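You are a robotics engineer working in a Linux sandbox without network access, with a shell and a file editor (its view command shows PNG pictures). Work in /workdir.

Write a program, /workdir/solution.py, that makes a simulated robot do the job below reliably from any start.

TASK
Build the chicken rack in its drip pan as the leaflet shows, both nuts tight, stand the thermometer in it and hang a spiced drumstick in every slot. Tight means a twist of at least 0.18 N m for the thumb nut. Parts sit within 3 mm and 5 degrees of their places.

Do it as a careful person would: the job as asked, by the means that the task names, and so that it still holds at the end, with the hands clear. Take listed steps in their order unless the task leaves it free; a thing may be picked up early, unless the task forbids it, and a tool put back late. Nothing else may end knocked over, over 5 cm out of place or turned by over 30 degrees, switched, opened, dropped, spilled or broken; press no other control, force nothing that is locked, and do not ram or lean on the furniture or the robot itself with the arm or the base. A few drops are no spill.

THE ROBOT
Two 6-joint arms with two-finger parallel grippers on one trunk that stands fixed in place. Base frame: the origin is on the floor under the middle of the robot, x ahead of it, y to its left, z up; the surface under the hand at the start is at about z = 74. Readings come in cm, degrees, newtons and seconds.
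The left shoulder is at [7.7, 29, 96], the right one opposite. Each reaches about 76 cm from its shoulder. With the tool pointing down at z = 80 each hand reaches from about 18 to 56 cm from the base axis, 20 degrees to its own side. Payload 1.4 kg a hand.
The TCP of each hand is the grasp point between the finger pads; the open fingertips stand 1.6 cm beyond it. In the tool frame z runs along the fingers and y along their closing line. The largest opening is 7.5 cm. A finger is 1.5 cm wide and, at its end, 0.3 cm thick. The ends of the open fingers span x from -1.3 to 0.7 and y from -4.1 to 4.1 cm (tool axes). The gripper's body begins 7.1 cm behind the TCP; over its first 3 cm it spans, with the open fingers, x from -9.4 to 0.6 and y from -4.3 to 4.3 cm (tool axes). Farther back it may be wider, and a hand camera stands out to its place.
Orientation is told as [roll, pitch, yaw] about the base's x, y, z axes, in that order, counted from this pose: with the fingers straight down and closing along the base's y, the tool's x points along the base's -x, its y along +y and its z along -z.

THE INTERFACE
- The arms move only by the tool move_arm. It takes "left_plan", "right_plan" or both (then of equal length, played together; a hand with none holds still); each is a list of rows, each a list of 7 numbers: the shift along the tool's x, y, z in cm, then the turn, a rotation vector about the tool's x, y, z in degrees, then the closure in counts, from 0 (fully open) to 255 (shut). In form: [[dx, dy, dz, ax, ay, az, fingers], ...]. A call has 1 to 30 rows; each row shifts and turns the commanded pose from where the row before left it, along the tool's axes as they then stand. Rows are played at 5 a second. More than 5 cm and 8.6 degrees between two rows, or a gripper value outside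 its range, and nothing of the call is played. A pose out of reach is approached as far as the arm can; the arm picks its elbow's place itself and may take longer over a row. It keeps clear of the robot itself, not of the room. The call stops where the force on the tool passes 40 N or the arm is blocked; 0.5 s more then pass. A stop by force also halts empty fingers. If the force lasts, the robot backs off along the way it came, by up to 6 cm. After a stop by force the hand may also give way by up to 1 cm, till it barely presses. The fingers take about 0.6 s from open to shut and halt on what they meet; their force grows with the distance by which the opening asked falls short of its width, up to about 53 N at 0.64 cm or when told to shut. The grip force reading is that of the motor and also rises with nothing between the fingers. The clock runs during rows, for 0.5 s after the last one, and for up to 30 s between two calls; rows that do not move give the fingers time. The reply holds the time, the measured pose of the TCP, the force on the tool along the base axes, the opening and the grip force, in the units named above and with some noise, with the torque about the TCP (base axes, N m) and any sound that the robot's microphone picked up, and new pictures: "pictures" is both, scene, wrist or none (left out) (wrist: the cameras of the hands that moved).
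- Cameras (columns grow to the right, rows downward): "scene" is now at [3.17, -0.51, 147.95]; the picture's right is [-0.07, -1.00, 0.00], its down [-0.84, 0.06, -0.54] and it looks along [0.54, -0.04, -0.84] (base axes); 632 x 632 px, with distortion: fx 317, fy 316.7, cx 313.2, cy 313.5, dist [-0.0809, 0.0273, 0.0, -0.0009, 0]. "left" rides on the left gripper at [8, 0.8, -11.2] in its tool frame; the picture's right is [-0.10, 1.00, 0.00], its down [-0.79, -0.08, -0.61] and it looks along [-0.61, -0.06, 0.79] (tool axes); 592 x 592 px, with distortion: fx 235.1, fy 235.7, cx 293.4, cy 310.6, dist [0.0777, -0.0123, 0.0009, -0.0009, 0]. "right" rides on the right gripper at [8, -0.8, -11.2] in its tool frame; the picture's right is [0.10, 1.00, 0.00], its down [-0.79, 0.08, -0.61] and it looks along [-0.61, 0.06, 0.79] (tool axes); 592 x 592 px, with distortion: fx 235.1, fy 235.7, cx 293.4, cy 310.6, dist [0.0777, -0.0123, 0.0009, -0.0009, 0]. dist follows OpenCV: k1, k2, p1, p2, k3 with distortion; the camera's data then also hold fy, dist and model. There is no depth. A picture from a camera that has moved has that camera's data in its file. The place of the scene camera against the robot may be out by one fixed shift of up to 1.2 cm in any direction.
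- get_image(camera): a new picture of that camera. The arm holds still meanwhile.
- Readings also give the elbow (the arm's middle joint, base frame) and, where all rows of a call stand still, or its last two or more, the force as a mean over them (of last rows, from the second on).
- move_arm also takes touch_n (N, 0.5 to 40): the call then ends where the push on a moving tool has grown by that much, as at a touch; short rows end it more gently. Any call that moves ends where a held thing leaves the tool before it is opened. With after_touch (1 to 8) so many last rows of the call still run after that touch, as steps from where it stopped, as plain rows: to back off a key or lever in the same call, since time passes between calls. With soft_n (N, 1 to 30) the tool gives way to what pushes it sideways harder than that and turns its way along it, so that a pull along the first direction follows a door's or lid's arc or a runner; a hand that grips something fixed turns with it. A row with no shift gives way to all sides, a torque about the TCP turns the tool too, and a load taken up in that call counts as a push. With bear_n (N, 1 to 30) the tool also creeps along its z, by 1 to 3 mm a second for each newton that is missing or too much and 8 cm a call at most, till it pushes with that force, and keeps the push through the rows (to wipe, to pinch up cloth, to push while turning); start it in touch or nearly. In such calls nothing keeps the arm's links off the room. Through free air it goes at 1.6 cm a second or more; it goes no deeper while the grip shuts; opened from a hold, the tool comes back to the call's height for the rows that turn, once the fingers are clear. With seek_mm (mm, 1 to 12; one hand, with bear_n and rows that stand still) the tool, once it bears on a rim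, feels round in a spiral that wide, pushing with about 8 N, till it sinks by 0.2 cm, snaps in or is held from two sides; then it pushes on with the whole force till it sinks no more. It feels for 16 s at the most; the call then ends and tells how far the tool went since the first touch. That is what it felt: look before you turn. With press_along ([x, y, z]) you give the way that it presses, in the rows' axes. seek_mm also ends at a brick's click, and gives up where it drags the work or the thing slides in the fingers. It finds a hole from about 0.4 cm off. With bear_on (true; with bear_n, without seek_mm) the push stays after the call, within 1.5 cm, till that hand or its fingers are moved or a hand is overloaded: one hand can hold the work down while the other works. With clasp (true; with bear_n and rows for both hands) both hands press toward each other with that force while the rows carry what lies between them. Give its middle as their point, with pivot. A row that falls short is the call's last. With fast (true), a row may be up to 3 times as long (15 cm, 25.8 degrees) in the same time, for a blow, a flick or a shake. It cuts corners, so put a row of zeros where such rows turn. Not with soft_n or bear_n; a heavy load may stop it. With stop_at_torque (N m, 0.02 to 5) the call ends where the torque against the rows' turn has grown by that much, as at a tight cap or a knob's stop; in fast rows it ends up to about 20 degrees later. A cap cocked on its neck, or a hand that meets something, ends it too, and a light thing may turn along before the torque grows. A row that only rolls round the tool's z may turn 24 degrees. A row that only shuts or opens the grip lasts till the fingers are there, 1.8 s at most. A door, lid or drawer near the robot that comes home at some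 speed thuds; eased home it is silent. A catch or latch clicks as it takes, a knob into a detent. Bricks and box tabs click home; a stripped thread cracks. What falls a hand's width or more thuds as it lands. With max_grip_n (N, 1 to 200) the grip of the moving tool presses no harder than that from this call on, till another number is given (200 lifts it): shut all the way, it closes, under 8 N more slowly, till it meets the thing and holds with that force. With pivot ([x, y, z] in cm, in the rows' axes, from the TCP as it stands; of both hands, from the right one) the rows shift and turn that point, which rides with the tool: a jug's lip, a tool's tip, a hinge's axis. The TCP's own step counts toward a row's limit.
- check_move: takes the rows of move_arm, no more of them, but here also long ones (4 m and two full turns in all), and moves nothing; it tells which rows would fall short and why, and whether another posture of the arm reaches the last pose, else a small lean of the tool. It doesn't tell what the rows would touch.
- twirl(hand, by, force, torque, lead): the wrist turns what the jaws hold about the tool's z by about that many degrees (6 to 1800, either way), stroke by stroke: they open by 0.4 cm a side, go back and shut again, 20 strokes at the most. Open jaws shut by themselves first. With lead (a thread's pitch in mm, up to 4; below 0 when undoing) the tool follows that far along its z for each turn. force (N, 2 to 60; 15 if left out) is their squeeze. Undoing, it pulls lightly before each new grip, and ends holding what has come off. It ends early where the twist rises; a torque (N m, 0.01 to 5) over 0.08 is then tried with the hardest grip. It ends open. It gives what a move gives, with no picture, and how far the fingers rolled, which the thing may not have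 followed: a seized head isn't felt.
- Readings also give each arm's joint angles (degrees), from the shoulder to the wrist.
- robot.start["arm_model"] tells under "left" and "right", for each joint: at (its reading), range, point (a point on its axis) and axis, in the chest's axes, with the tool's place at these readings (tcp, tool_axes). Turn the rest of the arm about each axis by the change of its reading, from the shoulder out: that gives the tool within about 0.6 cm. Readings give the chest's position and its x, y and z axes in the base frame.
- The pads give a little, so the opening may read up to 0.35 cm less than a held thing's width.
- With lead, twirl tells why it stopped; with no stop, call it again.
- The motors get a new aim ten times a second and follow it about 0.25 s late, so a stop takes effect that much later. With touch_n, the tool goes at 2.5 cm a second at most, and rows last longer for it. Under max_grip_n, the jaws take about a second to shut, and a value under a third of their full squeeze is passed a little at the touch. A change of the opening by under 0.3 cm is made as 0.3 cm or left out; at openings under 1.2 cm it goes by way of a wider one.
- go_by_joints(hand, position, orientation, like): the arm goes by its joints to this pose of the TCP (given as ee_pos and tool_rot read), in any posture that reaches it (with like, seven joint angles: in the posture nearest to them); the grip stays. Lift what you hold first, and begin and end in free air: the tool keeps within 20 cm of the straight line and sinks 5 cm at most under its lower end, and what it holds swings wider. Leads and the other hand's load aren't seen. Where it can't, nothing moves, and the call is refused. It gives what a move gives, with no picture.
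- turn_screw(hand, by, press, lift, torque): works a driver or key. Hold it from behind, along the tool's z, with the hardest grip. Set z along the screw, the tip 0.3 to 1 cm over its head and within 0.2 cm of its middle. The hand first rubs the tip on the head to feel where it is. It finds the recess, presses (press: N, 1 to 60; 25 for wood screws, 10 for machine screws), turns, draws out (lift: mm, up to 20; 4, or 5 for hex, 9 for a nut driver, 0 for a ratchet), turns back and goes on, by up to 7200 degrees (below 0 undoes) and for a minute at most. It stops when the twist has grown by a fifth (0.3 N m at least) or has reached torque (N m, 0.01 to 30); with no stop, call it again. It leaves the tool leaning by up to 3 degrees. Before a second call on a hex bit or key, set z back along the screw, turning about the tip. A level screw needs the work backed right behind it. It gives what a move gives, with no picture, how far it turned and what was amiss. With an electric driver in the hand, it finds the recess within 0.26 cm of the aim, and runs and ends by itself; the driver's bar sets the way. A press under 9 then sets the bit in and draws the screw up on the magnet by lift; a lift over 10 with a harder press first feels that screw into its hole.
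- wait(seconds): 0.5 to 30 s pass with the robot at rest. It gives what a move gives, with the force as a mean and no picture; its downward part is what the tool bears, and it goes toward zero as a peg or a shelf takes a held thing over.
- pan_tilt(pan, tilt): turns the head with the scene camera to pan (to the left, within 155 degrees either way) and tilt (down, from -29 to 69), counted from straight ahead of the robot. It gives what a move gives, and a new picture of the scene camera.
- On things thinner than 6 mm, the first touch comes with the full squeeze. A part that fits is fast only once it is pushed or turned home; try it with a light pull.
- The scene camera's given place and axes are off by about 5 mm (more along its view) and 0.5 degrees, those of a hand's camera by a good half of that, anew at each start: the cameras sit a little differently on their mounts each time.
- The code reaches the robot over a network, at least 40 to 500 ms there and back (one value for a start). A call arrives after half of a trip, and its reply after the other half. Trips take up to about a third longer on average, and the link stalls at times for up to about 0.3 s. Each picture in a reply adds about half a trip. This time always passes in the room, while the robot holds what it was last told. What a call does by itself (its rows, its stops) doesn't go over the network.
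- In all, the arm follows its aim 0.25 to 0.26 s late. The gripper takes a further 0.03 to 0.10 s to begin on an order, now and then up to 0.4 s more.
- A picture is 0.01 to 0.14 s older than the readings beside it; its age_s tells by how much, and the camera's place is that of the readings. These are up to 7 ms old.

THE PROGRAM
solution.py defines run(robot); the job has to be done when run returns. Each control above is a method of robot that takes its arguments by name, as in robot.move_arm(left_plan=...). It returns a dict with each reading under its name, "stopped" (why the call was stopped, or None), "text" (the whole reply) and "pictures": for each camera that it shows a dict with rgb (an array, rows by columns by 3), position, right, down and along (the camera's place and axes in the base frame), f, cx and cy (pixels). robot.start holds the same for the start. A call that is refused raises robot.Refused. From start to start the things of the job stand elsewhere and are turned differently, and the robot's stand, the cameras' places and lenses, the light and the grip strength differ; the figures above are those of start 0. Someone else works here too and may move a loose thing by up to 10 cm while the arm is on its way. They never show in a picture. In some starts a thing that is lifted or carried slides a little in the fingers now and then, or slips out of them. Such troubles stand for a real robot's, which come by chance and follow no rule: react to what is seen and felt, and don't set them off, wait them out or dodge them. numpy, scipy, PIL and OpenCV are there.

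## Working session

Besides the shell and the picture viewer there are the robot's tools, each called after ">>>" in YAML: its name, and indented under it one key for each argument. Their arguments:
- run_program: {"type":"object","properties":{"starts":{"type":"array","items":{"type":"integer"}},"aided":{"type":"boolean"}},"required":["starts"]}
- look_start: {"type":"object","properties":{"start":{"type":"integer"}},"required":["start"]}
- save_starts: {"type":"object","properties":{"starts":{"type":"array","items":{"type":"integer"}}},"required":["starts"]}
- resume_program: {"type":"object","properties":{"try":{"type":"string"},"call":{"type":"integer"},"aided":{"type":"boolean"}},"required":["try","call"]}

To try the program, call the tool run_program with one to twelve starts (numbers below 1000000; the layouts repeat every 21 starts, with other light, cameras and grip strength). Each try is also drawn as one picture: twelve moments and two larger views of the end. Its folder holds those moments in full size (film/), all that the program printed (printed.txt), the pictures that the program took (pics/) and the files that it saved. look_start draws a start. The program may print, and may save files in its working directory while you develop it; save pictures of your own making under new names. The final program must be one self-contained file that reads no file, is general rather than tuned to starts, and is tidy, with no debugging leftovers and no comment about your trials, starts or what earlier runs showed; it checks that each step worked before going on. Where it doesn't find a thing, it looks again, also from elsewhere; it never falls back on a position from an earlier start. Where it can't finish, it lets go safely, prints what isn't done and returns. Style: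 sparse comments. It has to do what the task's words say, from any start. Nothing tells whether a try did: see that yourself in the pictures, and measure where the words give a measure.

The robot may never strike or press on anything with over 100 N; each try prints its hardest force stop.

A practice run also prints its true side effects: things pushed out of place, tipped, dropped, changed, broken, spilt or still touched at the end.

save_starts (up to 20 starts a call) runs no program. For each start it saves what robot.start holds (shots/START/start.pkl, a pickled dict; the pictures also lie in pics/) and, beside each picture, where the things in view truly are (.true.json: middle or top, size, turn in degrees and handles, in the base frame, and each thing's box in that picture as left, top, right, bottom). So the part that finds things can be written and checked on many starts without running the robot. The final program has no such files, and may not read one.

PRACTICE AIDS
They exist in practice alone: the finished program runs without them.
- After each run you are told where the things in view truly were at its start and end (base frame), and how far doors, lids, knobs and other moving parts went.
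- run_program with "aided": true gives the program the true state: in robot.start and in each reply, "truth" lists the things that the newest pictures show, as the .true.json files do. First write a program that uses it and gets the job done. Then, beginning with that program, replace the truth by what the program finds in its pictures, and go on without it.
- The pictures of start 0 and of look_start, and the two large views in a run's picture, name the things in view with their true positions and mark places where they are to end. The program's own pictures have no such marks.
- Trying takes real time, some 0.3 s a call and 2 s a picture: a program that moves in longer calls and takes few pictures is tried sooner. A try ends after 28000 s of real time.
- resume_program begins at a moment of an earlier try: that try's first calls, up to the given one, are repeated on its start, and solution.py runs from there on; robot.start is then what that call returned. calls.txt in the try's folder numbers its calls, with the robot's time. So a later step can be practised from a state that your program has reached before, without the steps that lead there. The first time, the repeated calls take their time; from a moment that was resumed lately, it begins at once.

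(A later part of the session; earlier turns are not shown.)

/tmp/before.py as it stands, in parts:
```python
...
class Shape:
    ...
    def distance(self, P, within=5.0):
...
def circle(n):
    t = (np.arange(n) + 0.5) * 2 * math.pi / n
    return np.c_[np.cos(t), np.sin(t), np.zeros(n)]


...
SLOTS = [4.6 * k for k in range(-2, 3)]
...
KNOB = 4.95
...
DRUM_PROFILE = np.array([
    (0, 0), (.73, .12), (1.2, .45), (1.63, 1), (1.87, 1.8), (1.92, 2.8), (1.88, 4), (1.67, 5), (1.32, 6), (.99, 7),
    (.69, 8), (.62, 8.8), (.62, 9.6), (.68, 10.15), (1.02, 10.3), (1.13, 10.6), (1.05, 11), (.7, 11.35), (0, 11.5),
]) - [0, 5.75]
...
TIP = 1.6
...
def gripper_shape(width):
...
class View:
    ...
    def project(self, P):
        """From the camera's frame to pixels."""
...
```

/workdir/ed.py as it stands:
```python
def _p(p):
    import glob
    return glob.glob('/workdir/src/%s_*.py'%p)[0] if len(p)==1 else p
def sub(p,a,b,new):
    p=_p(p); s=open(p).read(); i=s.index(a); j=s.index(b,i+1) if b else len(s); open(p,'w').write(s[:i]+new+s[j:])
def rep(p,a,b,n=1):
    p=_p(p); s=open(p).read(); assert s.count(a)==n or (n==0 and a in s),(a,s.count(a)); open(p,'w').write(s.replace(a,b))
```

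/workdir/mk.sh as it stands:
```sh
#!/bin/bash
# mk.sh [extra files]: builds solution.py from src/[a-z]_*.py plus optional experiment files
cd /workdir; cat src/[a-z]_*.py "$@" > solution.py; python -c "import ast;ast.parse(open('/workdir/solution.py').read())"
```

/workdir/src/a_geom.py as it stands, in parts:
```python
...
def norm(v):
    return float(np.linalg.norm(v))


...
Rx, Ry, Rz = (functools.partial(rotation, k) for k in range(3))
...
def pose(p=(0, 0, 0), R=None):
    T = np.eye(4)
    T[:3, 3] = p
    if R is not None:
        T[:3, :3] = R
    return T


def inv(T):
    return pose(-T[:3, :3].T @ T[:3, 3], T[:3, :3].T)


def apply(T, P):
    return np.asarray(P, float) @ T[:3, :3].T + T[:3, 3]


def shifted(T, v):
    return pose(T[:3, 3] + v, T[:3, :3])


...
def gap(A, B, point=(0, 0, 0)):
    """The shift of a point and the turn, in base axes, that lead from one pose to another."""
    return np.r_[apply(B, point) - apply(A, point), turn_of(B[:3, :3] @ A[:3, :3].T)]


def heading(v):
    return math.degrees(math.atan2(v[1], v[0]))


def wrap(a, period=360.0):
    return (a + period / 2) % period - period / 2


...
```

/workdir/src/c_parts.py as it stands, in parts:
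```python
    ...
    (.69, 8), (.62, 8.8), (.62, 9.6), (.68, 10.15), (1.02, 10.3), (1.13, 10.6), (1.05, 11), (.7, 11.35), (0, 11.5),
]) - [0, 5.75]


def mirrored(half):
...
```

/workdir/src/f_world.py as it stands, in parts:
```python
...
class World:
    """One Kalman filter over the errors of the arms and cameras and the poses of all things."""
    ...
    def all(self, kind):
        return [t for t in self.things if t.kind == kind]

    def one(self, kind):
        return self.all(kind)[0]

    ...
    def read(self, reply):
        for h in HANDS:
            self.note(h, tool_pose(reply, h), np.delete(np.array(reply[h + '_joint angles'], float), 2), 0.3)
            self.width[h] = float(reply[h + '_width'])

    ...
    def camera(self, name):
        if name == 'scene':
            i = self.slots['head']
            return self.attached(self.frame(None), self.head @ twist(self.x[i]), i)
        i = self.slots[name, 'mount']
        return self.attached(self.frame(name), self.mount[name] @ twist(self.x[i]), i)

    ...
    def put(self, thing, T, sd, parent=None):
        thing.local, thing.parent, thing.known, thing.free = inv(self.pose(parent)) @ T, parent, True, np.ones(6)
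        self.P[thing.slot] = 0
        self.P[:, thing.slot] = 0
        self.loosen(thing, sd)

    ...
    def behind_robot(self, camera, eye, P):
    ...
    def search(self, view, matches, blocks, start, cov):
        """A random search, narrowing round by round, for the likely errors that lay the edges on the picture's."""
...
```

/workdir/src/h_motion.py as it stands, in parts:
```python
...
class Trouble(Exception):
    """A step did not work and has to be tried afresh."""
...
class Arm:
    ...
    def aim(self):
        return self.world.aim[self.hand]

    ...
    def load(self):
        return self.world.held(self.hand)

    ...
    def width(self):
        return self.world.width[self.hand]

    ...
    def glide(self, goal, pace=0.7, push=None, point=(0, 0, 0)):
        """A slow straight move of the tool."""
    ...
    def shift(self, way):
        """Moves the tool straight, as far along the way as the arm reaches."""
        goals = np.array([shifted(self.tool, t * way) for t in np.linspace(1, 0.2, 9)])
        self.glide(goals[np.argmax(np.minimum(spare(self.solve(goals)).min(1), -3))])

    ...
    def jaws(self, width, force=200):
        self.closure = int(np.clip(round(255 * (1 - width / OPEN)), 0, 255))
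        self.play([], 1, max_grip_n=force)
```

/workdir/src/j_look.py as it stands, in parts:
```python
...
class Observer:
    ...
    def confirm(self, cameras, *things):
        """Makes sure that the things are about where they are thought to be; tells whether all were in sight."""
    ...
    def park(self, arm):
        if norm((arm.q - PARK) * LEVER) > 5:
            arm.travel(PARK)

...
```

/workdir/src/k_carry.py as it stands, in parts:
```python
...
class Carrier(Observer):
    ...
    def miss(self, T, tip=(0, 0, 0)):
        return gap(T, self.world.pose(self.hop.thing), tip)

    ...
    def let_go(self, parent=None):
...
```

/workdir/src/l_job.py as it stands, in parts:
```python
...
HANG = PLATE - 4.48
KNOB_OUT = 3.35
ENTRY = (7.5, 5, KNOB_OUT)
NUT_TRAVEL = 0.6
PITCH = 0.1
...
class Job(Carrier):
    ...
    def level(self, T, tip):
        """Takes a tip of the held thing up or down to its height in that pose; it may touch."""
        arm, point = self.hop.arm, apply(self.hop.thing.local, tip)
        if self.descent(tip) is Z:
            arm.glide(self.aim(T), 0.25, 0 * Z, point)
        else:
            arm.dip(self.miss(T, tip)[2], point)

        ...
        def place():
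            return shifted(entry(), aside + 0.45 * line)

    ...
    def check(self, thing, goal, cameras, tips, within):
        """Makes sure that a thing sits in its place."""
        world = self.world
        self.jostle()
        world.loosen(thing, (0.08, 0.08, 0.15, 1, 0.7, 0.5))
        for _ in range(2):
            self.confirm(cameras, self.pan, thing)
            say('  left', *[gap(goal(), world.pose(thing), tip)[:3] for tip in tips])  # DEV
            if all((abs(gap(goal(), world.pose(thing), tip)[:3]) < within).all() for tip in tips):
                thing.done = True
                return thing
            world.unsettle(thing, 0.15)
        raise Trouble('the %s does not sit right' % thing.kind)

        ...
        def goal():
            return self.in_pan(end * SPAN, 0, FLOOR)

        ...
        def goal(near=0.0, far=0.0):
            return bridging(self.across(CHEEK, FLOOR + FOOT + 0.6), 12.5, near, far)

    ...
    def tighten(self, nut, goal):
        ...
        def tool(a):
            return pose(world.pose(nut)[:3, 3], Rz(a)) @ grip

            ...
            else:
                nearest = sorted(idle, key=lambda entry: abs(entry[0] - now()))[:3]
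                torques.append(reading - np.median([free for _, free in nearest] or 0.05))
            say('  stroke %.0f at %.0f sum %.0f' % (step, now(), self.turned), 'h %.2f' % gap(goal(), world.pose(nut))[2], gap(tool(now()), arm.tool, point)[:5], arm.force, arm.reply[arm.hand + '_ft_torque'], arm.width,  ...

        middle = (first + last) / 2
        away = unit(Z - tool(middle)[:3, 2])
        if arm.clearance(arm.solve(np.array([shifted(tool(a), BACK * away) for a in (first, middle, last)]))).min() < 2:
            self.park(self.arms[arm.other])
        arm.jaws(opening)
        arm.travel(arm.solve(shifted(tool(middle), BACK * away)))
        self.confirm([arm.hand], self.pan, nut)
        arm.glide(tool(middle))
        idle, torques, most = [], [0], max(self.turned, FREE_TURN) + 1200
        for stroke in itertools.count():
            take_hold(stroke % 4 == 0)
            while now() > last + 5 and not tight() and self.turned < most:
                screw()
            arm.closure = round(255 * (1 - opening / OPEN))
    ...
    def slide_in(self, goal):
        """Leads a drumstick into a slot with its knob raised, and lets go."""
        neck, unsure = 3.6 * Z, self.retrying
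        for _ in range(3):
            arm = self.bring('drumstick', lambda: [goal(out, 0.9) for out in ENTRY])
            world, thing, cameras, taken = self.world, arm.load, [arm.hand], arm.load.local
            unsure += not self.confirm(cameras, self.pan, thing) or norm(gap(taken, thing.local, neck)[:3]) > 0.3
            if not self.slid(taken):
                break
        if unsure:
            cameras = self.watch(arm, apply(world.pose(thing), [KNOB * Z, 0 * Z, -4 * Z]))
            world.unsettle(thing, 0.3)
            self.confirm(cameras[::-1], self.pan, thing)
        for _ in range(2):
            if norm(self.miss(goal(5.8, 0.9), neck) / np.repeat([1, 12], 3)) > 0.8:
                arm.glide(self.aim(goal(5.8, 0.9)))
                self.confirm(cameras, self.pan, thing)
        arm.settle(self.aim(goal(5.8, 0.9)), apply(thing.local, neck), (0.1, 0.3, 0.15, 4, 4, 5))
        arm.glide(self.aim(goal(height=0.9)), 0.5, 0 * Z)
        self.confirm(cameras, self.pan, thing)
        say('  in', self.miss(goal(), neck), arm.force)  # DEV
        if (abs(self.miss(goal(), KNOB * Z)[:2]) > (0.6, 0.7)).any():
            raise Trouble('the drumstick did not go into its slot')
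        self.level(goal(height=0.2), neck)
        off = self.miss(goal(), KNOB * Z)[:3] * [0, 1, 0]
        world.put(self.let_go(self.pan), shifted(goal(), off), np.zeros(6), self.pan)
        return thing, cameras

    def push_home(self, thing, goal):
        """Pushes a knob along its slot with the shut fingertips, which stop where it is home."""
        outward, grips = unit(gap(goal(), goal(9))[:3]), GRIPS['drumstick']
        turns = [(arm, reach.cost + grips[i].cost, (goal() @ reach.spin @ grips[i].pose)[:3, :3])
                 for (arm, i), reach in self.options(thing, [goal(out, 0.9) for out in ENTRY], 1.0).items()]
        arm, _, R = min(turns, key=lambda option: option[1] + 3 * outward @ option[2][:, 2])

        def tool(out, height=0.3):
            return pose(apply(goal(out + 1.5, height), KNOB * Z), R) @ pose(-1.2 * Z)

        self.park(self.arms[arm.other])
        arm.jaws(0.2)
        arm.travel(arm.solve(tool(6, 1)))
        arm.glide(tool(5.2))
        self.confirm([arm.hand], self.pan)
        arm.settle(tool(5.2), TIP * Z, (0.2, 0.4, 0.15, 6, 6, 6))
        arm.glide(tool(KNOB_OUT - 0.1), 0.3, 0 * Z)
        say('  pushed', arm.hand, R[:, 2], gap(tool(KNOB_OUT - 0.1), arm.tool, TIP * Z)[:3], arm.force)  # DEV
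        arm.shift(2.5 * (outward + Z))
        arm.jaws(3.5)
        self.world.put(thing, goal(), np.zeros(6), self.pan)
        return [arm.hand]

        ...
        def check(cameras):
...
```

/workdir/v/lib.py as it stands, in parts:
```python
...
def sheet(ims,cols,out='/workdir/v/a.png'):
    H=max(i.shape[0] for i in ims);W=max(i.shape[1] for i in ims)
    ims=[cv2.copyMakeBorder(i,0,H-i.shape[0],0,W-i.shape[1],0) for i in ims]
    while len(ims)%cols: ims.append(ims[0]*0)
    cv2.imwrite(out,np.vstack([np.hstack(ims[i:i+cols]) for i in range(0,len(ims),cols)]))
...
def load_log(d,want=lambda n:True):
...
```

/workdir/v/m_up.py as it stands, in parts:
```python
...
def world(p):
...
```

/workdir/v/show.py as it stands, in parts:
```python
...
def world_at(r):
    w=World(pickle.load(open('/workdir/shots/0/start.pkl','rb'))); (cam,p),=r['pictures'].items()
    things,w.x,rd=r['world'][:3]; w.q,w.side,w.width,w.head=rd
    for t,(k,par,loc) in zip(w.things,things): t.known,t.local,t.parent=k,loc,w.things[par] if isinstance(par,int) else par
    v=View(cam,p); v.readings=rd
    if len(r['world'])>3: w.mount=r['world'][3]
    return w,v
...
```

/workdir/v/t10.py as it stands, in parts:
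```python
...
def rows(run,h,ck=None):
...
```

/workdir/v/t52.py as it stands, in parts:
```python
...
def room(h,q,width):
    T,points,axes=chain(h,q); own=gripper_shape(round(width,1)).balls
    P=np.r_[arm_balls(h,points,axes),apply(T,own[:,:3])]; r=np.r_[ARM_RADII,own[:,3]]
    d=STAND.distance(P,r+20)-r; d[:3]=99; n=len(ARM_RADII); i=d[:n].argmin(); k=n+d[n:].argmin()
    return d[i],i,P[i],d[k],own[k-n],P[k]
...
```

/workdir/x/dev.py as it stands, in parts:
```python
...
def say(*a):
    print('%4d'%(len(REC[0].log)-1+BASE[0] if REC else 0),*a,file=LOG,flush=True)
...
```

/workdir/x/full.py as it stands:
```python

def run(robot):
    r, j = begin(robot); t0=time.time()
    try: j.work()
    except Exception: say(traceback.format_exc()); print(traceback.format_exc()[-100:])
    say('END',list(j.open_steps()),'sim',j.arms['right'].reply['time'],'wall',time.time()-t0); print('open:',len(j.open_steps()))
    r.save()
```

View /workdir/start0/pics/000_scene.png

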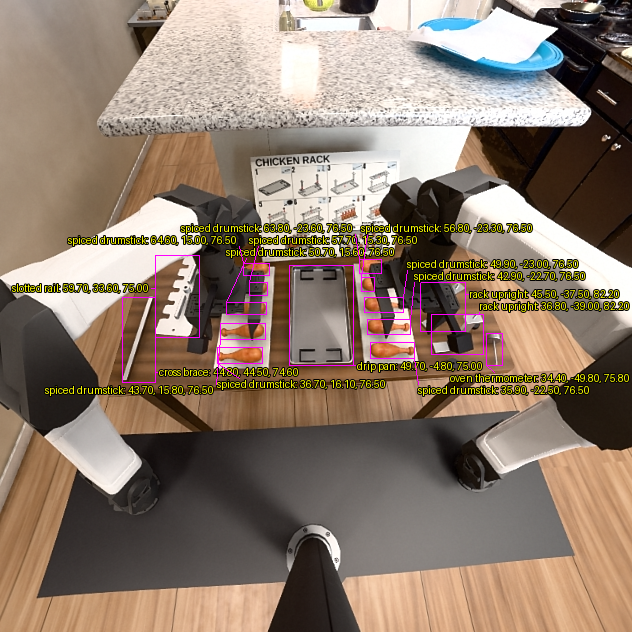

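```bash
cd /workdir; cat v/t28.py; cat v/lib.py | head -40; grep -h -E ' (in|hung|pushed|forced) ?' runs/037_start106/dbg.txt | tail -42 | cut -c1-150
```

```text
# last true poses of all parts in the pan frame (aided runs): t28.py 'RUN*'
exec(open('/workdir/v/lib.py').read())
for d in sorted(glob.glob('/workdir/runs/%s/log.pkl'%sys.argv[1])):
    L=pickle.load(open(d,'rb')); got={}
    for n,kw,r in L[len(L)//2:]:
        tr=r.get('truth') or []; ra=[t for t in tr if t['name']=='slotted rail']
        if not ra: continue
        B=inv(pose(ra[0]['centre'],Rz(wrap(2*(ra[0]['yaw']+90))/2)))
        for t in tr:
            p=apply(B,t['centre'])
            if t['name']=='spiced drumstick' and abs(p[1])<6 and p[2]>-6: got[round(p[0]/4.6),p[1]>0]=(abs(p[1]),p[2],t['tilt'],t['yaw'])
    if got: print(d.split('/')[-2],' '.join('%.2f/%.1f/%d/%d'%v for k,v in sorted(got.items())))
import glob,pickle,json,sys,time,os
for f in sorted(glob.glob('/workdir/src/[a-z]_*.py')): exec(compile(open(f).read(),f,'exec'))
np.set_printoptions(precision=2,suppress=True,linewidth=190)
KIND={'drip pan':'pan','rack upright':'upright','cross brace':'brace','slotted rail':'rail','oven thermometer':'thermometer','spiced drumstick':'drumstick','thumb nut':'nut'}
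MID={'pan':1,'upright':8.2,'brace':0,'rail':1,'thermometer':0,'drumstick':0,'nut':.9}
def true_pose(t):
    k=KIND[t['name']]
    R=Rz(t['yaw'])@Rx(t['tilt']) if k in('drumstick','thermometer') else Rz(t['yaw']+90)
    return k,pose(np.array(t['centre'])-R[:,2]*MID[k],R)
def overlay(w,view,size=600,box=None,skip=()):
    ms=w.matches(view,skip); im=np.clip(view.rgb[...,::-1],0,255).astype(np.uint8)
    c,h=(view.size/2,view.size[0]/2) if box is None else (np.array(box[:2]),box[2])
    k=size/(2*h); M=np.array([[k,0,size/2-k*c[0]],[0,k,size/2-k*c[1]]]); im=cv2.warpAffine(im,M,(size,size),flags=cv2.INTER_CUBIC)
    for m in ms:
        m.linearise(view,np.zeros(6)); m.measure(view,np.full(len(m.points),2.))
        for p,g in zip(m.uv,m.good): cv2.circle(im,tuple(((M[:,:2]@p+M[:,2])*8).round().astype(int).tolist()),6,(0,255,0) if g else (255,0,255),-1,cv2.LINE_AA,3)
    return im if view.camera=='scene' else im[::-1,::-1].copy()
def sheet(ims,cols,out='/workdir/v/a.png'):
    H=max(i.shape[0] for i in ims);W=max(i.shape[1] for i in ims)
    ims=[cv2.copyMakeBorder(i,0,H-i.shape[0],0,W-i.shape[1],0) for i in ims]
    while len(ims)%cols: ims.append(ims[0]*0)
    cv2.imwrite(out,np.vstack([np.hstack(ims[i:i+cols]) for i in range(0,len(ims),cols)]))
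def load_pic(f):
    j=json.load(open(f[:-4]+'.json')); j['rgb']=cv2.imread(f)[...,::-1]; return j
def load_log(d,want=lambda n:True):
    L=pickle.load(open('/workdir/runs/%s/log.pkl'%d,'rb'))
    F=sorted(glob.glob('/workdir/runs/%s/pics/*.png'%d),key=lambda f:int(os.path.basename(f).split('_')[0]))
    N=[(p['rgb'],c) for n,kw,r in L[1:] for c,p in (r.get('pictures') or {}).items()]
    F=F[-len(N):] if len(F)-3>=len(N) else F[3:]
    M={k:f for k,f in zip(N,F)}; assert all(k[1] in f for k,f in M.items())
    for n,kw,r in L:
        if r.get('pictures'): r={**r,'pictures':{c:{**p,'rgb':p['rgb'] and want(p['rgb']) and cv2.imread(M[p['rgb'],c])[...,::-1],'n':p['rgb']} for c,p in r['pictures'].items()}}
        yield n,kw,r
def layout(s):
    d=pickle.load(open(f'/workdir/shots/{s}/start.pkl','rb')); w=World(d)
    for t,T in zip(w.things,pickle.load(open(f'/workdir/v/w{s//10}.pkl','rb'))[s]):
        if T is not None: w.put(t,T,lying(.1,.3))
    class R: start=d
    return w,{h:Arm(R,w,h) for h in HANDS}
def surveyed(s):
 838 see l inn 0.09  d | pa 0.89 moved 0.01/0.0 | dr 0.78 moved 0.16/0.0 [-0.02  0.28  0.09]
 838   hung [ 0.09 -0.12  0.05] True
 842 see l inn 0.12  d99 | dr 1.00 moved 0.00/0.0 [0.08 0.06 0.1 ]
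 844 see l inn 0.10  d9 | dr 1.00 moved 0.00/0.0 [0.08 0.06 0.1 ]
 846 see l inn 0.08  d9 | dr 1.00 moved 0.01/0.0 [0.08 0.06 0.1 ]
 849 see l inn 0.03 pa9 d99 | dr 0.98 moved 0.04/0.4 [0.13 0.04 0.07]
 853 see l inn 0.08  d | pa 0.88 moved 0.02/0.0 | dr 0.87 moved 0.04/0.4 [0.04 0.15 0.02]
 855 see l inn 0.07  d | pa 0.86 moved 0.00/0.0 | dr 0.80 moved 0.03/0.3 [0.01 0.11 0.02]
 857 see l inn 0.08  d | pa 0.82 moved 0.01/0.0 | dr 0.85 moved 0.02/0.2 [0.06 0.06 0.06]
 857   in [-0.11  0.05  0.91 -0.14 -0.06  0.08] [0.1 0.9 0.4]
 862 see l inn 0.12  d | pa 0.83 moved 0.02/0.0 | dr 0.76 moved 0.08/0.1 [0.09 0.06 0.08]
 862   hung [0.04 0.07 0.03] True
 867 see l inn 0.24 pa8 d9 | dr 0.86 moved 0.02/0.0 [ 0.12 -0.01  0.11]
 869 see l inn 0.16 pa8 d9 | dr 1.00 moved 0.00/0.0 [ 0.13 -0.02  0.11]
 871 see l inn 0.14 pa9 d8 | dr 0.99 moved 0.00/0.2 [ 0.12 -0.02  0.11]
 874 see l inn 0.23 pa8 d9 | dr -1.00 moved 0.01/0.1 [-0.06 -0.05  0.19]
 878 see l inn 0.04 bl9 d9 | pa 0.87 moved 0.02/0.0 | dr -1.00 moved 0.00/0.0 [0.37 0.13 0.03]
 881 see rl inn 0.10 0.05 bl9 d9 | pa 0.84 moved 0.01/0.0 | dr 0.88 moved 0.38/3.1 [ 0.15  0.28 -0.31]
 884 see lr inn 0.01 0.06 bl9 d9 | pa 0.81 moved 0.01/0.0 | dr 0.76 moved 0.08/0.9 [ 0.1   0.3  -0.34]
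 887 see lr inn 0.06 0.06 bl9 d9 | pa 0.82 moved 0.01/0.0 | dr 1.00 moved 0.04/0.3 [ 0.09  0.25 -0.24]
 887   in [-0.06  0.02  0.81 -0.1   0.2  -0.17] [-2.3  0.9 -1.9]
 893 see lr inn 0.03 0.07 bl9 d9 | pa 0.84 moved 0.01/0.0 | dr 1.00 moved 0.08/0.1 [0.09 0.19 0.03]
 893   hung [ 0.05  0.07 -0.02] True
 899 see l inn 0.06 pa8 d | dr 1.00 moved 0.01/0.0 [ 0.12 -0.07  0.12]
 901 see l inn 0.17 pa9 d | dr 1.00 moved 0.01/0.1 [ 0.12 -0.06  0.12]
 903 see l inn 0.12 pa8 d | dr 1.00 moved 0.01/0.1 [ 0.13 -0.06  0.12]
 911 see l inn 0.11 pa9 d | dr 0.88 moved 0.03/0.1 [ 0.11 -0.09  0.06]
 914 see l inn 0.06 pa8 d | dr 0.88 moved 0.02/0.2 [0.06 0.03 0.08]
 920 see l inn 0.07 pa8 d | dr 0.98 moved 0.33/4.1 [ 0.03 -0.03  0.14]
 924 see l inn 0.07 pa8 d | dr 0.78 moved 0.02/0.0 [ 0.03 -0.04  0.14]
 926 see l inn 0.05 pa9 d | dr 1.00 moved 0.02/0.0 [ 0.03 -0.05  0.14]
 928 see l inn 0.04 pa9 d | dr 1.00 moved 0.02/0.0 [ 0.03 -0.06  0.14]
 931 see l inn 0.09 pa8 d | dr 1.00 moved 0.08/0.9 [ 0.08 -0.08  0.13]
 934 see l inn 0.06  d | pa 0.86 moved 0.00/0.0 | dr -1.00 moved 0.00/0.0 [0.2  0.26 0.22]
 937 see rl inn 0.03 0.10  d | pa 0.83 moved 0.03/0.0 | dr 0.72 moved 0.25/3.0 [0.06 0.06 0.12]
 940 see lr inn 0.05 0.02  d | pa 0.82 moved 0.01/0.0 | dr 0.83 moved 0.34/5.1 [ 0.07  0.19 -0.18]
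 945 see lr inn 0.09 0.02 bl9 d | pa 0.83 moved 0.00/0.0 | dr 0.87 moved 0.49/3.5 [ 0.23  0.43 -0.57]
 945   in [ 0.    0.05  0.27  3.17 -1.    0.37] [ 0.2 -0.8  0.4]
 951 see lr inn 0.09 0.02 bl9 d | pa 0.83 moved 0.01/0.0 | dr 0.94 moved 0.09/0.1 [0.03 0.13 0.1 ]
 951   hung [0.05 0.04 0.05] True
 955 see l inn 0.06  d | pa 0.84 moved 0.02/0.0
 959 see r inn 0.04  d | pa 0.79 moved 0.02/0.0
```

```bash
cd /workdir && cat > v/leaf.py <<'E'
# finds the run pictures in which the leaflet is seen largest and most squarely
exec(open('/workdir/v/lib.py').read())
import glob,json
best=[]
for f in glob.glob('runs/038_start1*/pics/*_[lr]*.json'):
    d=json.load(open(f)); d=d.get('camera',d) if isinstance(d.get('camera'),dict) else d
    best.append((f,d))
print(len(best),best[0])
E
v/py v/leaf.py | cut -c1-700; ls v
```

```text
3064 ('runs/038_start143/pics/021_right.json', {'position': [42.53, -13.35, 103.46], 'right': [0.9708, 0.2065, 0.1219], 'down': [0.1775, -0.9605, 0.2142], 'along': [0.1613, -0.1863, -0.9692], 'f': 235.1, 'cx': 293.4, 'cy': 310.6, 'fy': 235.7, 'dist': [0.0777, -0.0123, 0.0009, -0.0009, 0], 'model': 'radial', 'age_s': 0.109})
a.png
a0.png
cal.pkl
ck.py
crops.py
dr.py
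end38.py
fake.py
hyst.py
lay.py
leaf.py
lg
lib.py
m0.png
m1.png
m_fing.py
m_grip.py
m_grip2.py
m_pan.py
m_rail.py
m_room.py
m_up.py
m_up2.py
meas.py
mkworlds.py
mont.py
old_shape.py
py
show.py
sum.py
t1.py
t10.py
t11.py
t12.py
t13.py
t14.py
t15.py
t16.py
t17.py
t18.py
t19.py
t2.py
t20.py
t21.py
t22.py
t23.py
t24.py
t25.py
t26.py
t27.py
t28.py
t3.py
t30.py
t31.py
t32.py
t33.py
t34.py
t35.py
t36.py
t37.py
t4.py
t40.py
t41.py
t42.py
t43.py
t44.py
t45.py
t46.py
t47.py
t48.py
t5.py
t50.py
t51.py
t52.py
t53.py
t54.py
t6.py
t7.py
t8.py
t9.py
tr.py
up.pkl
w0.pkl
w1.pkl
```

```bash
cd /workdir && cat > v/leaf.py <<'E'
# rectified leaflet from the logged views that see it best
exec(open('/workdir/v/lib.py').read())
src=open('/workdir/v/show.py').read().split("if __name__")[0].split('\n',2)[2]; exec(src)
up=Ry(-60)@X; K=30
def plane(u,v): return np.array([0,21,.45])+u[...,None]*-Y+(30-v)[...,None]*up
cand=[]
S=pickle.load(open('/workdir/shots/0/start.pkl','rb'))
for run in sys.argv[3:]:
    L=pickle.load(open('/workdir/runs/%s/log.pkl'%run,'rb')); w=World(S)
    for n,kw,r in L:
        if 'world' in r and r.get('pictures') and 'scene' not in r['pictures']:
            (cam,p),=r['pictures'].items(); things,w.x,rd=r['world'][:3]; w.q,w.side,w.width,w.head=rd; w.mount=r['world'][3]
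            for t,(k,par,loc) in zip(w.things,things): t.known,t.local,t.parent=k,loc,w.things[par] if isinstance(par,int) else par
            C=w.camera(cam)[0]; T=w.pose(w.one('leaflet')); u0,v0=float(sys.argv[1]),float(sys.argv[2])
            P=apply(T,plane(np.array([u0-5,u0+5,u0+5,u0-5]),np.array([v0-3,v0-3,v0+3,v0+3]))); Q=apply(inv(C),P)
            if (Q[:,2]>2).all() and (abs(Q[:,:2]).max(1)<1.1*Q[:,2]).all() and not w.behind_robot(cam,C[:3,3],P).any():
                uv=Q[:,:2]/Q[:,2:]*235; cand.append((min(norm(uv[1]-uv[0])/10,norm(uv[2]-uv[1])/6),run,p['rgb']))
cand.sort(reverse=True); print(cand[:6]); ims=[]
for s,run,k in cand[:1]:
    for n,kw,r in load_log(run,lambda n:n==k):
        if any(p['n']==k for p in (r.get('pictures') or {}).values()):
            w,v=world_at(r); uu,vv=np.meshgrid(np.arange(42*K)/K,np.arange(30*K)/K)
            uv=v.project(apply(inv(w.camera(v.camera)[0])@w.pose(w.one('leaflet')),plane(uu,vv))).astype(np.float32)
            ims.append(cv2.remap(np.ascontiguousarray(list(r['pictures'].values())[0]['rgb'][...,::-1]),uv,None,cv2.INTER_CUBIC))
sheet(ims,1)
E
v/py v/leaf.py 21 22 037_start106 037_start107 037_start109 037_start111
```

```text
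[(13.231328198106562, '037_start109', 484), (13.231278770547869, '037_start109', 512), (13.136413289988303, '037_start109', 466), (13.090167332578641, '037_start109', 448), (12.845946403267515, '037_start109', 426), (11.108959433213517, '037_start107', 421)]
```

View /workdir/v/a.png

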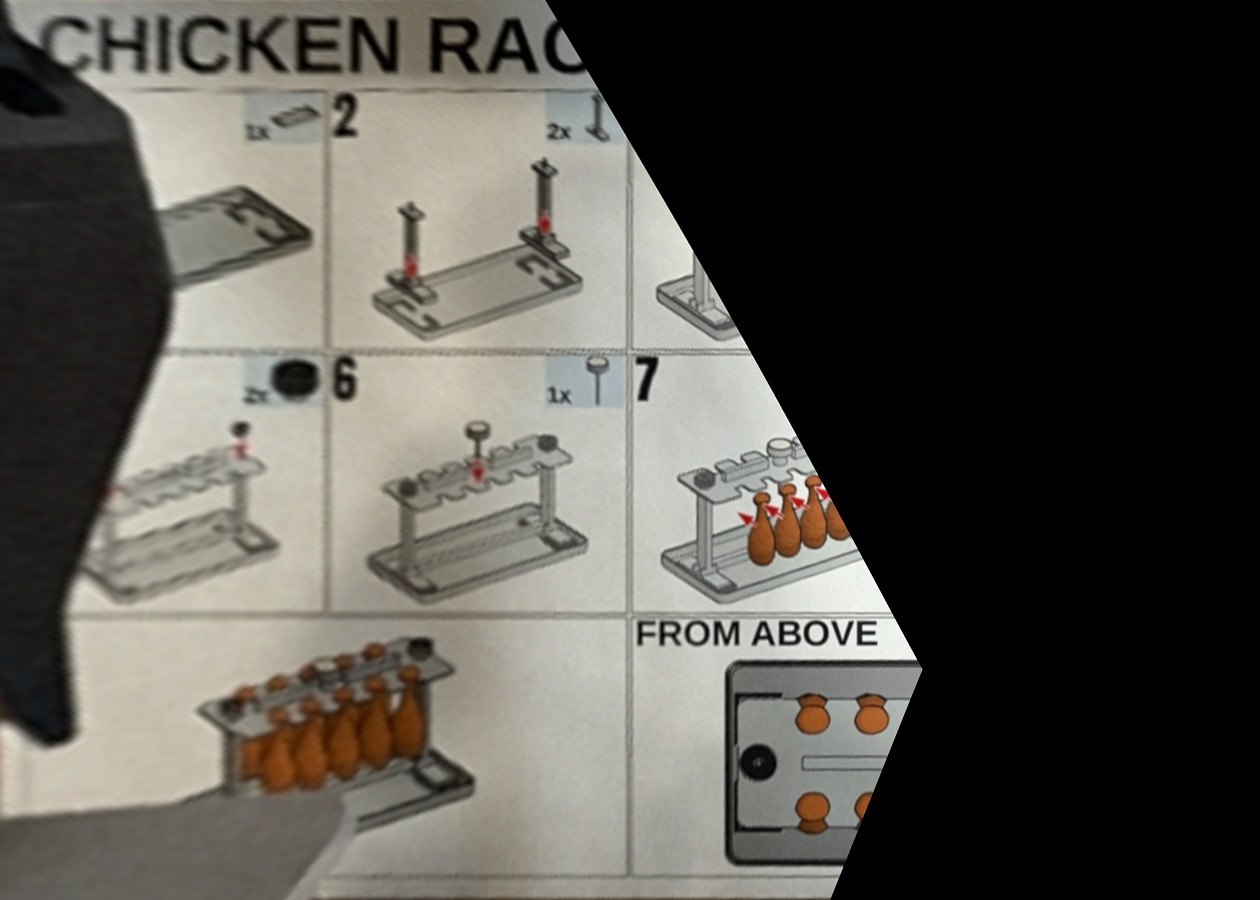

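```bash
cd /workdir; cat > v/hung.py <<'E'
# estimated vs true place of each hung drumstick (aided dev runs): hung.py aim 'RUN*' [v]
exec(open('/workdir/v/lib.py').read())
import re
AIM=float(sys.argv[1]); rows=[]
def arr(l): return np.array(re.search(r'\[([^\]]*)\]',l).group(1).split(),float)
for d in sorted(g for pat in sys.argv[2].split(',') for g in glob.glob('/workdir/runs/%s/log.pkl'%pat)):
    L=pickle.load(open(d,'rb')); txt=open(d[:-7]+'dbg.txt').read().split('\n'); base=int(txt[0].split()[0]) if int(txt[0].split()[0])>100 else 0
    base=next((p['rgb']-i for i,(n,kw,r) in enumerate(L) if i for p in (r.get('pictures') or {}).values()),0)
    def true(c,side,x):
        out=[]
        for n,kw,r in L[max(c-base-1,1):c-base+1]:
            tr=r.get('truth') or []; ra=[t for t in tr if t['name']=='slotted rail']; up=[t for t in tr if t['name']=='rack upright']
            if not ra: continue
            yaw=heading((lambda u:u*np.sign(u[0]))(np.subtract(up[0]['centre'],up[1]['centre']))) if len(up)==2 else wrap(2*(ra[0]['yaw']+90))/2
            B=inv(pose(ra[0]['centre'],Rz(yaw)))
            for t in tr:
                p=apply(B,t['centre'])
                if t['name']=='spiced drumstick' and abs(p[0]-x)<1.5 and 0<p[1]*side<6 and p[2]>-6: out.append((abs(p[1]),p[0]-x,t['tilt']))
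        return out[-1] if out else (np.nan,)*3
    k=None
    for l in txt:
        w=l.split()
        if len(w)<2 or not w[0].isdigit(): continue
        if w[1]=='STEP': k=int(w[3])-1 if w[2]=='drumstick' else None; how='plain'
        if k is None: continue
        side,x=(-1,1)[k//5],SLOTS[::-1][k%5]
        if w[1]=='PLAN': width=float(w[6])
        if w[1]=='see': cams=w[2]
        if w[1]=='in': m=arr(l); tin=true(int(w[0]),side,x); how='plain'; cin=cams
        if w[1] in('forced','pushed'): how=w[1]
        if w[1]=='hung':
            o=arr(l); t=true(int(w[0]),side,x)
            rows.append((d.split('/')[-2],int(w[0]),k,how,width,len(cin),len(cams),AIM+m[1]*side,tin[0],tin[2],AIM+o[0],t[0],-o[1],t[1],side))
pickle.dump(rows,open('/workdir/v/hung.pkl','wb'))
def st(v): v=np.array(v,float); v=v[~np.isnan(v)]; return '%.2f±%.2f[%.2f..%.2f]'%(v.mean(),v.std(),v.min(),v.max()) if len(v) else '-'
for how in('plain','pushed','forced'):
  for width in(2.25,1.25):
    for side in(-1,1):
        R=[r for r in rows if r[3]==how and r[4]==width and r[14]==side]
        if R: print(how,width,side,len(R),'est-in',st([r[7] for r in R]),'true-in',st([r[8] for r in R]),'true',st([r[11] for r in R]),'est-true',st([r[10]-r[11] for r in R]),'dx',st([r[13] for r in R]))
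E
v/py v/hung.py 3.35 '037*,036*'
```

```text
plain 2.25 -1 100 est-in 3.36±0.07[3.17..3.53] true-in 3.27±0.11[3.07..3.57] true 3.26±0.11[3.07..3.63] est-true 0.06±0.11[-0.37..0.26] dx -0.02±0.10[-0.19..0.20]
plain 2.25 1 96 est-in 3.37±0.07[3.22..3.56] true-in 3.26±0.12[2.83..3.74] true 3.29±0.13[3.04..4.04] est-true 0.07±0.14[-0.73..0.38] dx -0.02±0.09[-0.23..0.20]
pushed 2.25 -1 18 est-in 3.37±0.06[3.26..3.50] true-in 3.27±0.13[3.07..3.60] true 3.24±0.08[3.10..3.41] est-true 0.13±0.06[0.04..0.26] dx 0.11±0.08[-0.03..0.22]
pushed 2.25 1 26 est-in 3.39±0.07[3.26..3.55] true-in 3.31±0.12[3.04..3.60] true 3.18±0.07[3.04..3.45] est-true 0.23±0.06[0.15..0.35] dx 0.07±0.11[-0.16..0.22]
forced 2.25 -1 20 est-in 3.36±0.06[3.26..3.50] true-in 3.26±0.14[3.06..3.60] true 3.76±0.17[3.37..4.13] est-true -0.01±0.09[-0.17..0.16] dx 0.02±0.08[-0.10..0.21]
forced 2.25 1 24 est-in 3.38±0.07[3.26..3.54] true-in 3.29±0.11[3.04..3.60] true 3.84±0.17[3.54..4.37] est-true -0.02±0.09[-0.25..0.09] dx 0.00±0.10[-0.23..0.17]
```

```bash
cd /workdir; cat > v/push.py <<'E'
# where the fingertips left each pushed knob: by contact geometry vs truly
exec(open('/workdir/v/lib.py').read())
H=[r for r in pickle.load(open('/workdir/v/hung.pkl','rb'))]
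S=pickle.load(open('/workdir/shots/0/start.pkl','rb'))
zs=np.linspace(4.4,5.75,28); KN=np.vstack([np.interp(z,DRUM_PROFILE[:,1],DRUM_PROFILE[:,0])*circle(72)+z*Z for z in zs]); out=[]
for run in sorted({r[0] for r in H if r[3]=='pushed'}):
    L=pickle.load(open('/workdir/runs/%s/log.pkl'%run,'rb')); txt=open('/workdir/runs/%s/dbg.txt'%run).read().split('\n')
    base=next((p['rgb']-i for i,(n,kw,r) in enumerate(L) if i for p in (r.get('pictures') or {}).values()),0)
    for h in [r for r in H if r[0]==run and r[3]=='pushed']:
        l=[l for l in txt if ' pushed ' in l and int(l.split()[0])<h[1]][-1]; c=int(l.split()[0])-base; hand=l.split()[2]
        i=max(i for i in range(c) if 'world' in L[i][2]); r=L[i][2]; w=World(S)
        things,w.x,rd=r['world'][:3]; w.q,w.side,w.width,w.head=rd; w.mount=r['world'][3]; w.x=w.x.copy()
        for t,(k,par,loc) in zip(w.things,things): t.known,t.local,t.parent=k,loc,w.things[par] if isinstance(par,int) else par
        for j in range(i+1,c+1): w.read(L[j][2])
        M=inv(w.pose(w.one('rail')))@w.pose(hand); side,x=h[14],SLOTS[::-1][h[2]%5]; g=gripper_shape(round(w.width[hand],1))
        pr=[]
        for dx in(0,np.clip(h[13],-.16,.16)):
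            ys=np.arange(2.6,4,.01); pr.append(max([y for y in ys if g.distance(apply(inv(M),KN+[x+dx,side*y,HANG])).min()>0] or [np.nan]))
        tip=apply(M,TIP*Z)-[x,0,HANG+KNOB]; out.append((side,*pr,h[11],h[13],*tip,*M[:3,2],*M[:3,1]))
        if len(sys.argv)>1: print(run[-3:],h[2],hand[0],'pred %.2f %.2f true %.2f dx %.2f'%(*pr,h[11],h[13]),'tip',tip,'z',M[:3,2].round(1),'y',M[:3,1].round(1),w.width[hand])
o=np.array(out)
for s in(-1,1):
    a=o[o[:,0]==s]; print(s,len(a),'pred %.3f±%.3f'%(a[:,1].mean(),a[:,1].std()),'true-pred %.3f±%.3f'%((a[:,3]-a[:,1]).mean(),(a[:,3]-a[:,1]).std()),'with dx %.3f±%.3f'%((a[:,3]-a[:,2]).mean(),(a[:,3]-a[:,2]).std()))
E
v/py v/push.py v | cut -c1-150 | awk 'NR%2==0 || NR>43'; python - <<'E'
import pickle,numpy as np,subprocess
H=pickle.load(open('/workdir/v/hung.pkl','rb')); last={(r[0],r[2]):r[11] for r in H}
exec(open('/workdir/v/lib.py').read())
d=[]
for run in sorted({r[0] for r in H}):
    L=pickle.load(open('/workdir/runs/%s/log.pkl'%run,'rb')); tr=[t for n,kw,r in L[-12:] for t in r.get('truth') or []]
    ra=[t for t in tr if t['name']=='slotted rail']; up={t['centre'][0]>ra[-1]['centre'][0]:t for t in tr if t['name']=='rack upright'} if ra else {}
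    if len(up)<2: continue
    B=inv(pose(ra[-1]['centre'],Rz(heading(np.subtract(up[True]['centre'],up[False]['centre']))))); got={}
    for t in tr:
        p=apply(B,t['centre'])
        if t['name']=='spiced drumstick' and abs(p[1])<6 and p[2]>-6: got[2-round(p[0]/4.6)+5*(p[1]>0)]=abs(p[1]),t['tilt']
    d+=[(v[0]-last[run,k],v[1]) for k,v in got.items() if (run,k) in last]
d=np.array(d); d=d[~np.isnan(d[:,0])]; print('later change',len(d),d[:,0].mean().round(3),d[:,0].std().round(3),np.sort(d[:,0])[[0,1,2,3,-4,-3,-2,-1]],'tilts',np.unique(d[:,1],return_counts=True))
E
```

```text
105 6 l pred 3.33 3.34 true 3.22 dx 0.16 tip [0.29 4.5  0.49] z [ 0.4 -0.9 -0.2] y [0.9 0.4 0. ] 0.16
106 0 r pred 3.43 3.42 true 3.36 dx 0.21 tip [-0.   -4.59  0.12] z [ 0.   0.8 -0.6] y [-1.  0.  0.] 0.19
106 6 l pred 3.28 3.31 true 3.12 dx 0.19 tip [0.12 4.42 0.18] z [ 0.2 -0.9 -0.3] y [1.  0.2 0. ] 0.19
107 2 r pred 3.38 3.38 true 3.30 dx 0.09 tip [ 0.06 -4.43  0.29] z [ 0.   0.8 -0.6] y [-1.  0. -0.] 0.13
107 5 l pred 3.25 3.28 true 3.15 dx 0.22 tip [0.16 4.44 0.08] z [ 0.2 -0.9 -0.3] y [ 1.   0.2 -0. ] 0.26
107 8 l pred 3.31 3.32 true 3.08 dx 0.12 tip [0.12 4.34 0.36] z [ 0.  -0.9 -0.4] y [1. 0. 0.] 0.1
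108 2 r pred 3.41 3.41 true 3.31 dx -0.03 tip [-0.01 -4.5   0.25] z [ 0.   0.8 -0.6] y [-1. -0. -0.] 0.14
109 3 r pred 3.32 3.32 true 3.27 dx 0.07 tip [-0.01 -4.49  0.13] z [-0.   0.8 -0.6] y [-1.  0.  0.] 0.14
109 6 l pred 3.32 3.31 true 3.17 dx -0.09 tip [0.   4.39 0.26] z [ 0.  -0.9 -0.4] y [1. 0. 0.] 0.2
110 0 r pred 3.41 3.41 true 3.34 dx 0.05 tip [ 0.09 -4.51  0.22] z [ 0.   0.8 -0.6] y [-1.  0.  0.] 0.14
110 5 l pred 3.27 3.32 true 3.16 dx 0.15 tip [0.06 4.48 0.08] z [ 0.4 -0.9 -0.2] y [ 0.9  0.4 -0. ] 0.14
110 9 l pred 3.28 3.28 true 3.04 dx -0.16 tip [0.08 4.35 0.26] z [ 0.  -0.9 -0.4] y [1. 0. 0.] 0.14
111 7 l pred 3.25 3.26 true 3.22 dx 0.03 tip [0.4  4.38 0.32] z [ 0.2 -0.9 -0.3] y [1.  0.2 0. ] 0.19
114 4 r pred 3.23 3.23 true 3.27 dx 0.02 tip [ 0.05 -4.4   0.13] z [ 0.   0.8 -0.6] y [-1.  0. -0.] 0.15
114 8 l pred 3.20 3.19 true 3.16 dx -0.12 tip [0.12 4.36 0.13] z [ 0.2 -0.9 -0.3] y [1.  0.2 0. ] 0.13
116 1 r pred 3.42 3.42 true 3.26 dx 0.12 tip [-0.09 -4.54  0.22] z [ 0.   0.8 -0.6] y [-1.  0.  0.] 0.19
116 7 l pred 3.31 3.34 true 3.20 dx 0.18 tip [0.18 4.44 0.26] z [ 0.2 -0.9 -0.3] y [1.  0.2 0. ] 0.19
119 0 r pred 3.26 3.26 true 3.10 dx 0.20 tip [ 0.44 -4.49  0.47] z [ 0.6  0.8 -0.2] y [-0.8  0.6 -0. ] 0.15
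119 5 l pred 3.27 3.27 true 3.20 dx -0.00 tip [0.32 4.49 0.33] z [ 0.4 -0.9 -0.2] y [0.9 0.4 0. ] 0.17
119 9 l pred 3.26 3.26 true 3.20 dx -0.00 tip [0.04 4.34 0.25] z [ 0.  -0.9 -0.4] y [ 1. -0.  0.] 0.15
125 6 l pred 3.26 3.26 true 3.24 dx 0.08 tip [0.26 4.42 0.47] z [ 0.4 -0.9 -0.2] y [ 0.9  0.4 -0. ] 0.15
125 8 l pred 3.26 3.27 true 3.17 dx 0.08 tip [0.4  4.26 0.57] z [ 0.2 -0.9 -0.4] y [1.  0.2 0. ] 0.12
-1 18 pred 3.321±0.083 true-pred -0.077±0.058 with dx -0.083±0.052
1 26 pred 3.299±0.094 true-pred -0.123±0.065 with dx -0.136±0.069
later change 236 -0.0 0.033 [-0.25 -0.2  -0.14 -0.1   0.1   0.1   0.1   0.1 ] tilts (array([0., 1.]), array([230,   6]))
```

```bash
cd /workdir && python - <<'E'
exec(open('ed.py').read())
rep('l','''KNOB_OUT = 3.35
ENTRY = (7.5, 5, KNOB_OUT)
''','''KNOB_OUT = 3.4
ENTRY = (7.5, 5, KNOB_OUT + 0.3)
OVERRUN = 0.1  # a pushed knob ends this far ahead of the fingertips
''')
rep('c',''']) - [0, 5.75]
''',''']) - [0, 5.75]
KNOB_SKIN = np.vstack([np.interp(z, *DRUM_PROFILE.T[::-1]) * circle(72) + z * Z for z in np.linspace(4.4, 5.75, 28)])
''')
rep('l','"""Leads a drumstick into a slot with its knob raised, and lets go."""','"""Leads a drumstick into a slot with its knob raised, and lets go a little short of its place."""')
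sub('l',"        arm.glide(self.aim(goal(height=0.9)), 0.5, 0 * Z)","        return thing, cameras",'''        arm.glide(self.aim(goal(ENTRY[-1], 0.9)), 0.5, 0 * Z)
        self.confirm(cameras, self.pan, thing)
        say('  in', self.miss(goal(), neck), arm.force)  # DEV
        if (abs(self.miss(goal(), KNOB * Z)[:2]) > (0.6, 0.85)).any():
            raise Trouble('the drumstick did not go into its slot')
        self.level(goal(ENTRY[-1], 0.2), neck)
        off = self.miss(goal(), KNOB * Z)[:3] * [0, 1, 0]
        world.put(self.let_go(self.pan), shifted(goal(), off), np.zeros(6), self.pan)
''')
rep('l','''        self.park(self.arms[arm.other])
        arm.jaws(0.2)
''','''        def room(T):
            return gripper_shape(0.2).distance(apply(inv(T) @ goal(), KNOB_SKIN)).min()

        self.park(self.arms[arm.other])
        arm.jaws(0.2)
''')
sub('l',"        arm.glide(tool(KNOB_OUT - 0.1), 0.3, 0 * Z)","        arm.shift(2.5 * (outward + Z))",'''        stop = OVERRUN + min(out for out in np.arange(KNOB_OUT - 0.4, KNOB_OUT + 0.4, 0.02) if room(tool(out)) > 0)
        for k in range(3):
            if k:
                arm.glide(tool(4.8), 0.5, 0 * Z)
            arm.glide(tool(stop), 0.3, 0 * Z)
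            short = room(arm.tool) - OVERRUN
            say('  pushed', arm.hand, R[:, 2], gap(tool(stop), arm.tool, TIP * Z)[:3], arm.force, 'stop %.2f short %.2f' % (stop, short))  # DEV
            if short < 0.1:
                break
            stop -= 0.6 * min(short, 0.25)
''')
rep('l','''        for _ in range(2):
            if off()[0] > 0.24:
                check(self.push_home(thing, goal))
        thing.done = True
''','''        # One that hangs is not given up because the pushes keep failing.
        thing.done = self.retrying > 3
        for _ in range(2):
            check(self.push_home(thing, goal))
            if off()[0] < 0.24:
                break
        thing.done = True
''')
E
./mk.sh x/dev.py x/full.py && (timeout 570 python v/fake.py 2 | tail -5; tail -1 /tmp/fake/dbg.txt; grep -E 'TROUBLE|Traceback|pushed|hung' /tmp/fake/dbg.txt | cut -c1-150)
```

```text
open: 0
1102 8243 111.28999495506287
1419 END [] sim 2530 wall 111.25030016899109
 955   hung [ 0.32 -0.01  0.  ] True
 960   pushed right [ 0.42  0.85 -0.31] [ 0.  0. -0.] [-1.  -1.3  0.1] stop 3.58 short -0.00
 963   hung [0. 0. 0.] True
 988   hung [ 0.32 -0.01  0.  ] True
 993   pushed right [ 0.23  0.92 -0.31] [-0.01  0.    0.  ] [-1.  -1.3  0.1] stop 3.52 short 0.01
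 996   hung [0. 0. 0.] True
1044   hung [ 0.32 -0.01 -0.  ] True
1049   pushed right [ 0.23  0.92 -0.31] [-0.01 -0.    0.  ] [-1.  -1.3  0.1] stop 3.52 short 0.01
1052   hung [ 0. -0. -0.] True
1098   hung [ 0.41 -0.02  0.  ] True
1107   pushed right [ 0.04  0.95 -0.31] [ 0. -0. -0.] [-1.  -1.3  0.1] stop 3.48 short 0.01
1110   hung [0. 0. 0.] True
1166   hung [ 0.34 -0.01  0.  ] True
1174   pushed right [ 0.03  0.74 -0.67] [-0.01 -0.   -0.  ] [-1.  -1.3  0.1] stop 3.60 short -0.02
1177   hung [ 0. -0. -0.] True
1208   hung [0.35 0.01 0.  ] True
1215   pushed left [ 0.37 -0.91 -0.17] [-0. -0.  0.] [-0.1  0.7  0.1] stop 3.56 short -0.01
1218   hung [-0.  0.  0.] True
1242   hung [0.33 0.01 0.  ] True
1247   pushed left [ 0.16 -0.94 -0.31] [ 0. -0. -0.] [-0.1  0.7  0.1] stop 3.52 short 0.01
1250   hung [-0.  0.  0.] True
1276   hung [ 0.35  0.01 -0.  ] True
1283   pushed left [ 0.16 -0.94 -0.31] [-0.01  0.   -0.  ] [-0.1  0.7  0.1] stop 3.52 short 0.01
1286   hung [ 0. -0.  0.] True
1345   hung [0.35 0.01 0.  ] True
1350   pushed left [-0.04 -0.95 -0.31] [-0. -0. -0.] [-0.1  0.7  0.1] stop 3.48 short 0.00
1353   hung [ 0.  0. -0.] True
1400   hung [0.37 0.01 0.  ] True
1405   pushed left [-0.03 -0.83 -0.56] [ 0. -0. -0.] [-0.1  0.7  0.1] stop 3.54 short -0.01
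1408   hung [ 0. -0.  0.] True
```

```bash
cd /workdir && python - <<'E'
exec(open('ed.py').read())
rep('l','np.arange(KNOB_OUT - 0.4, KNOB_OUT + 0.4, 0.02)','np.arange(KNOB_OUT - 0.4, 4.7, 0.02)')
E
./mk.sh x/dev.py x/full.py && mkdir -p old/r39 && cp -r src old/r39/
```

```text
(no output)
```

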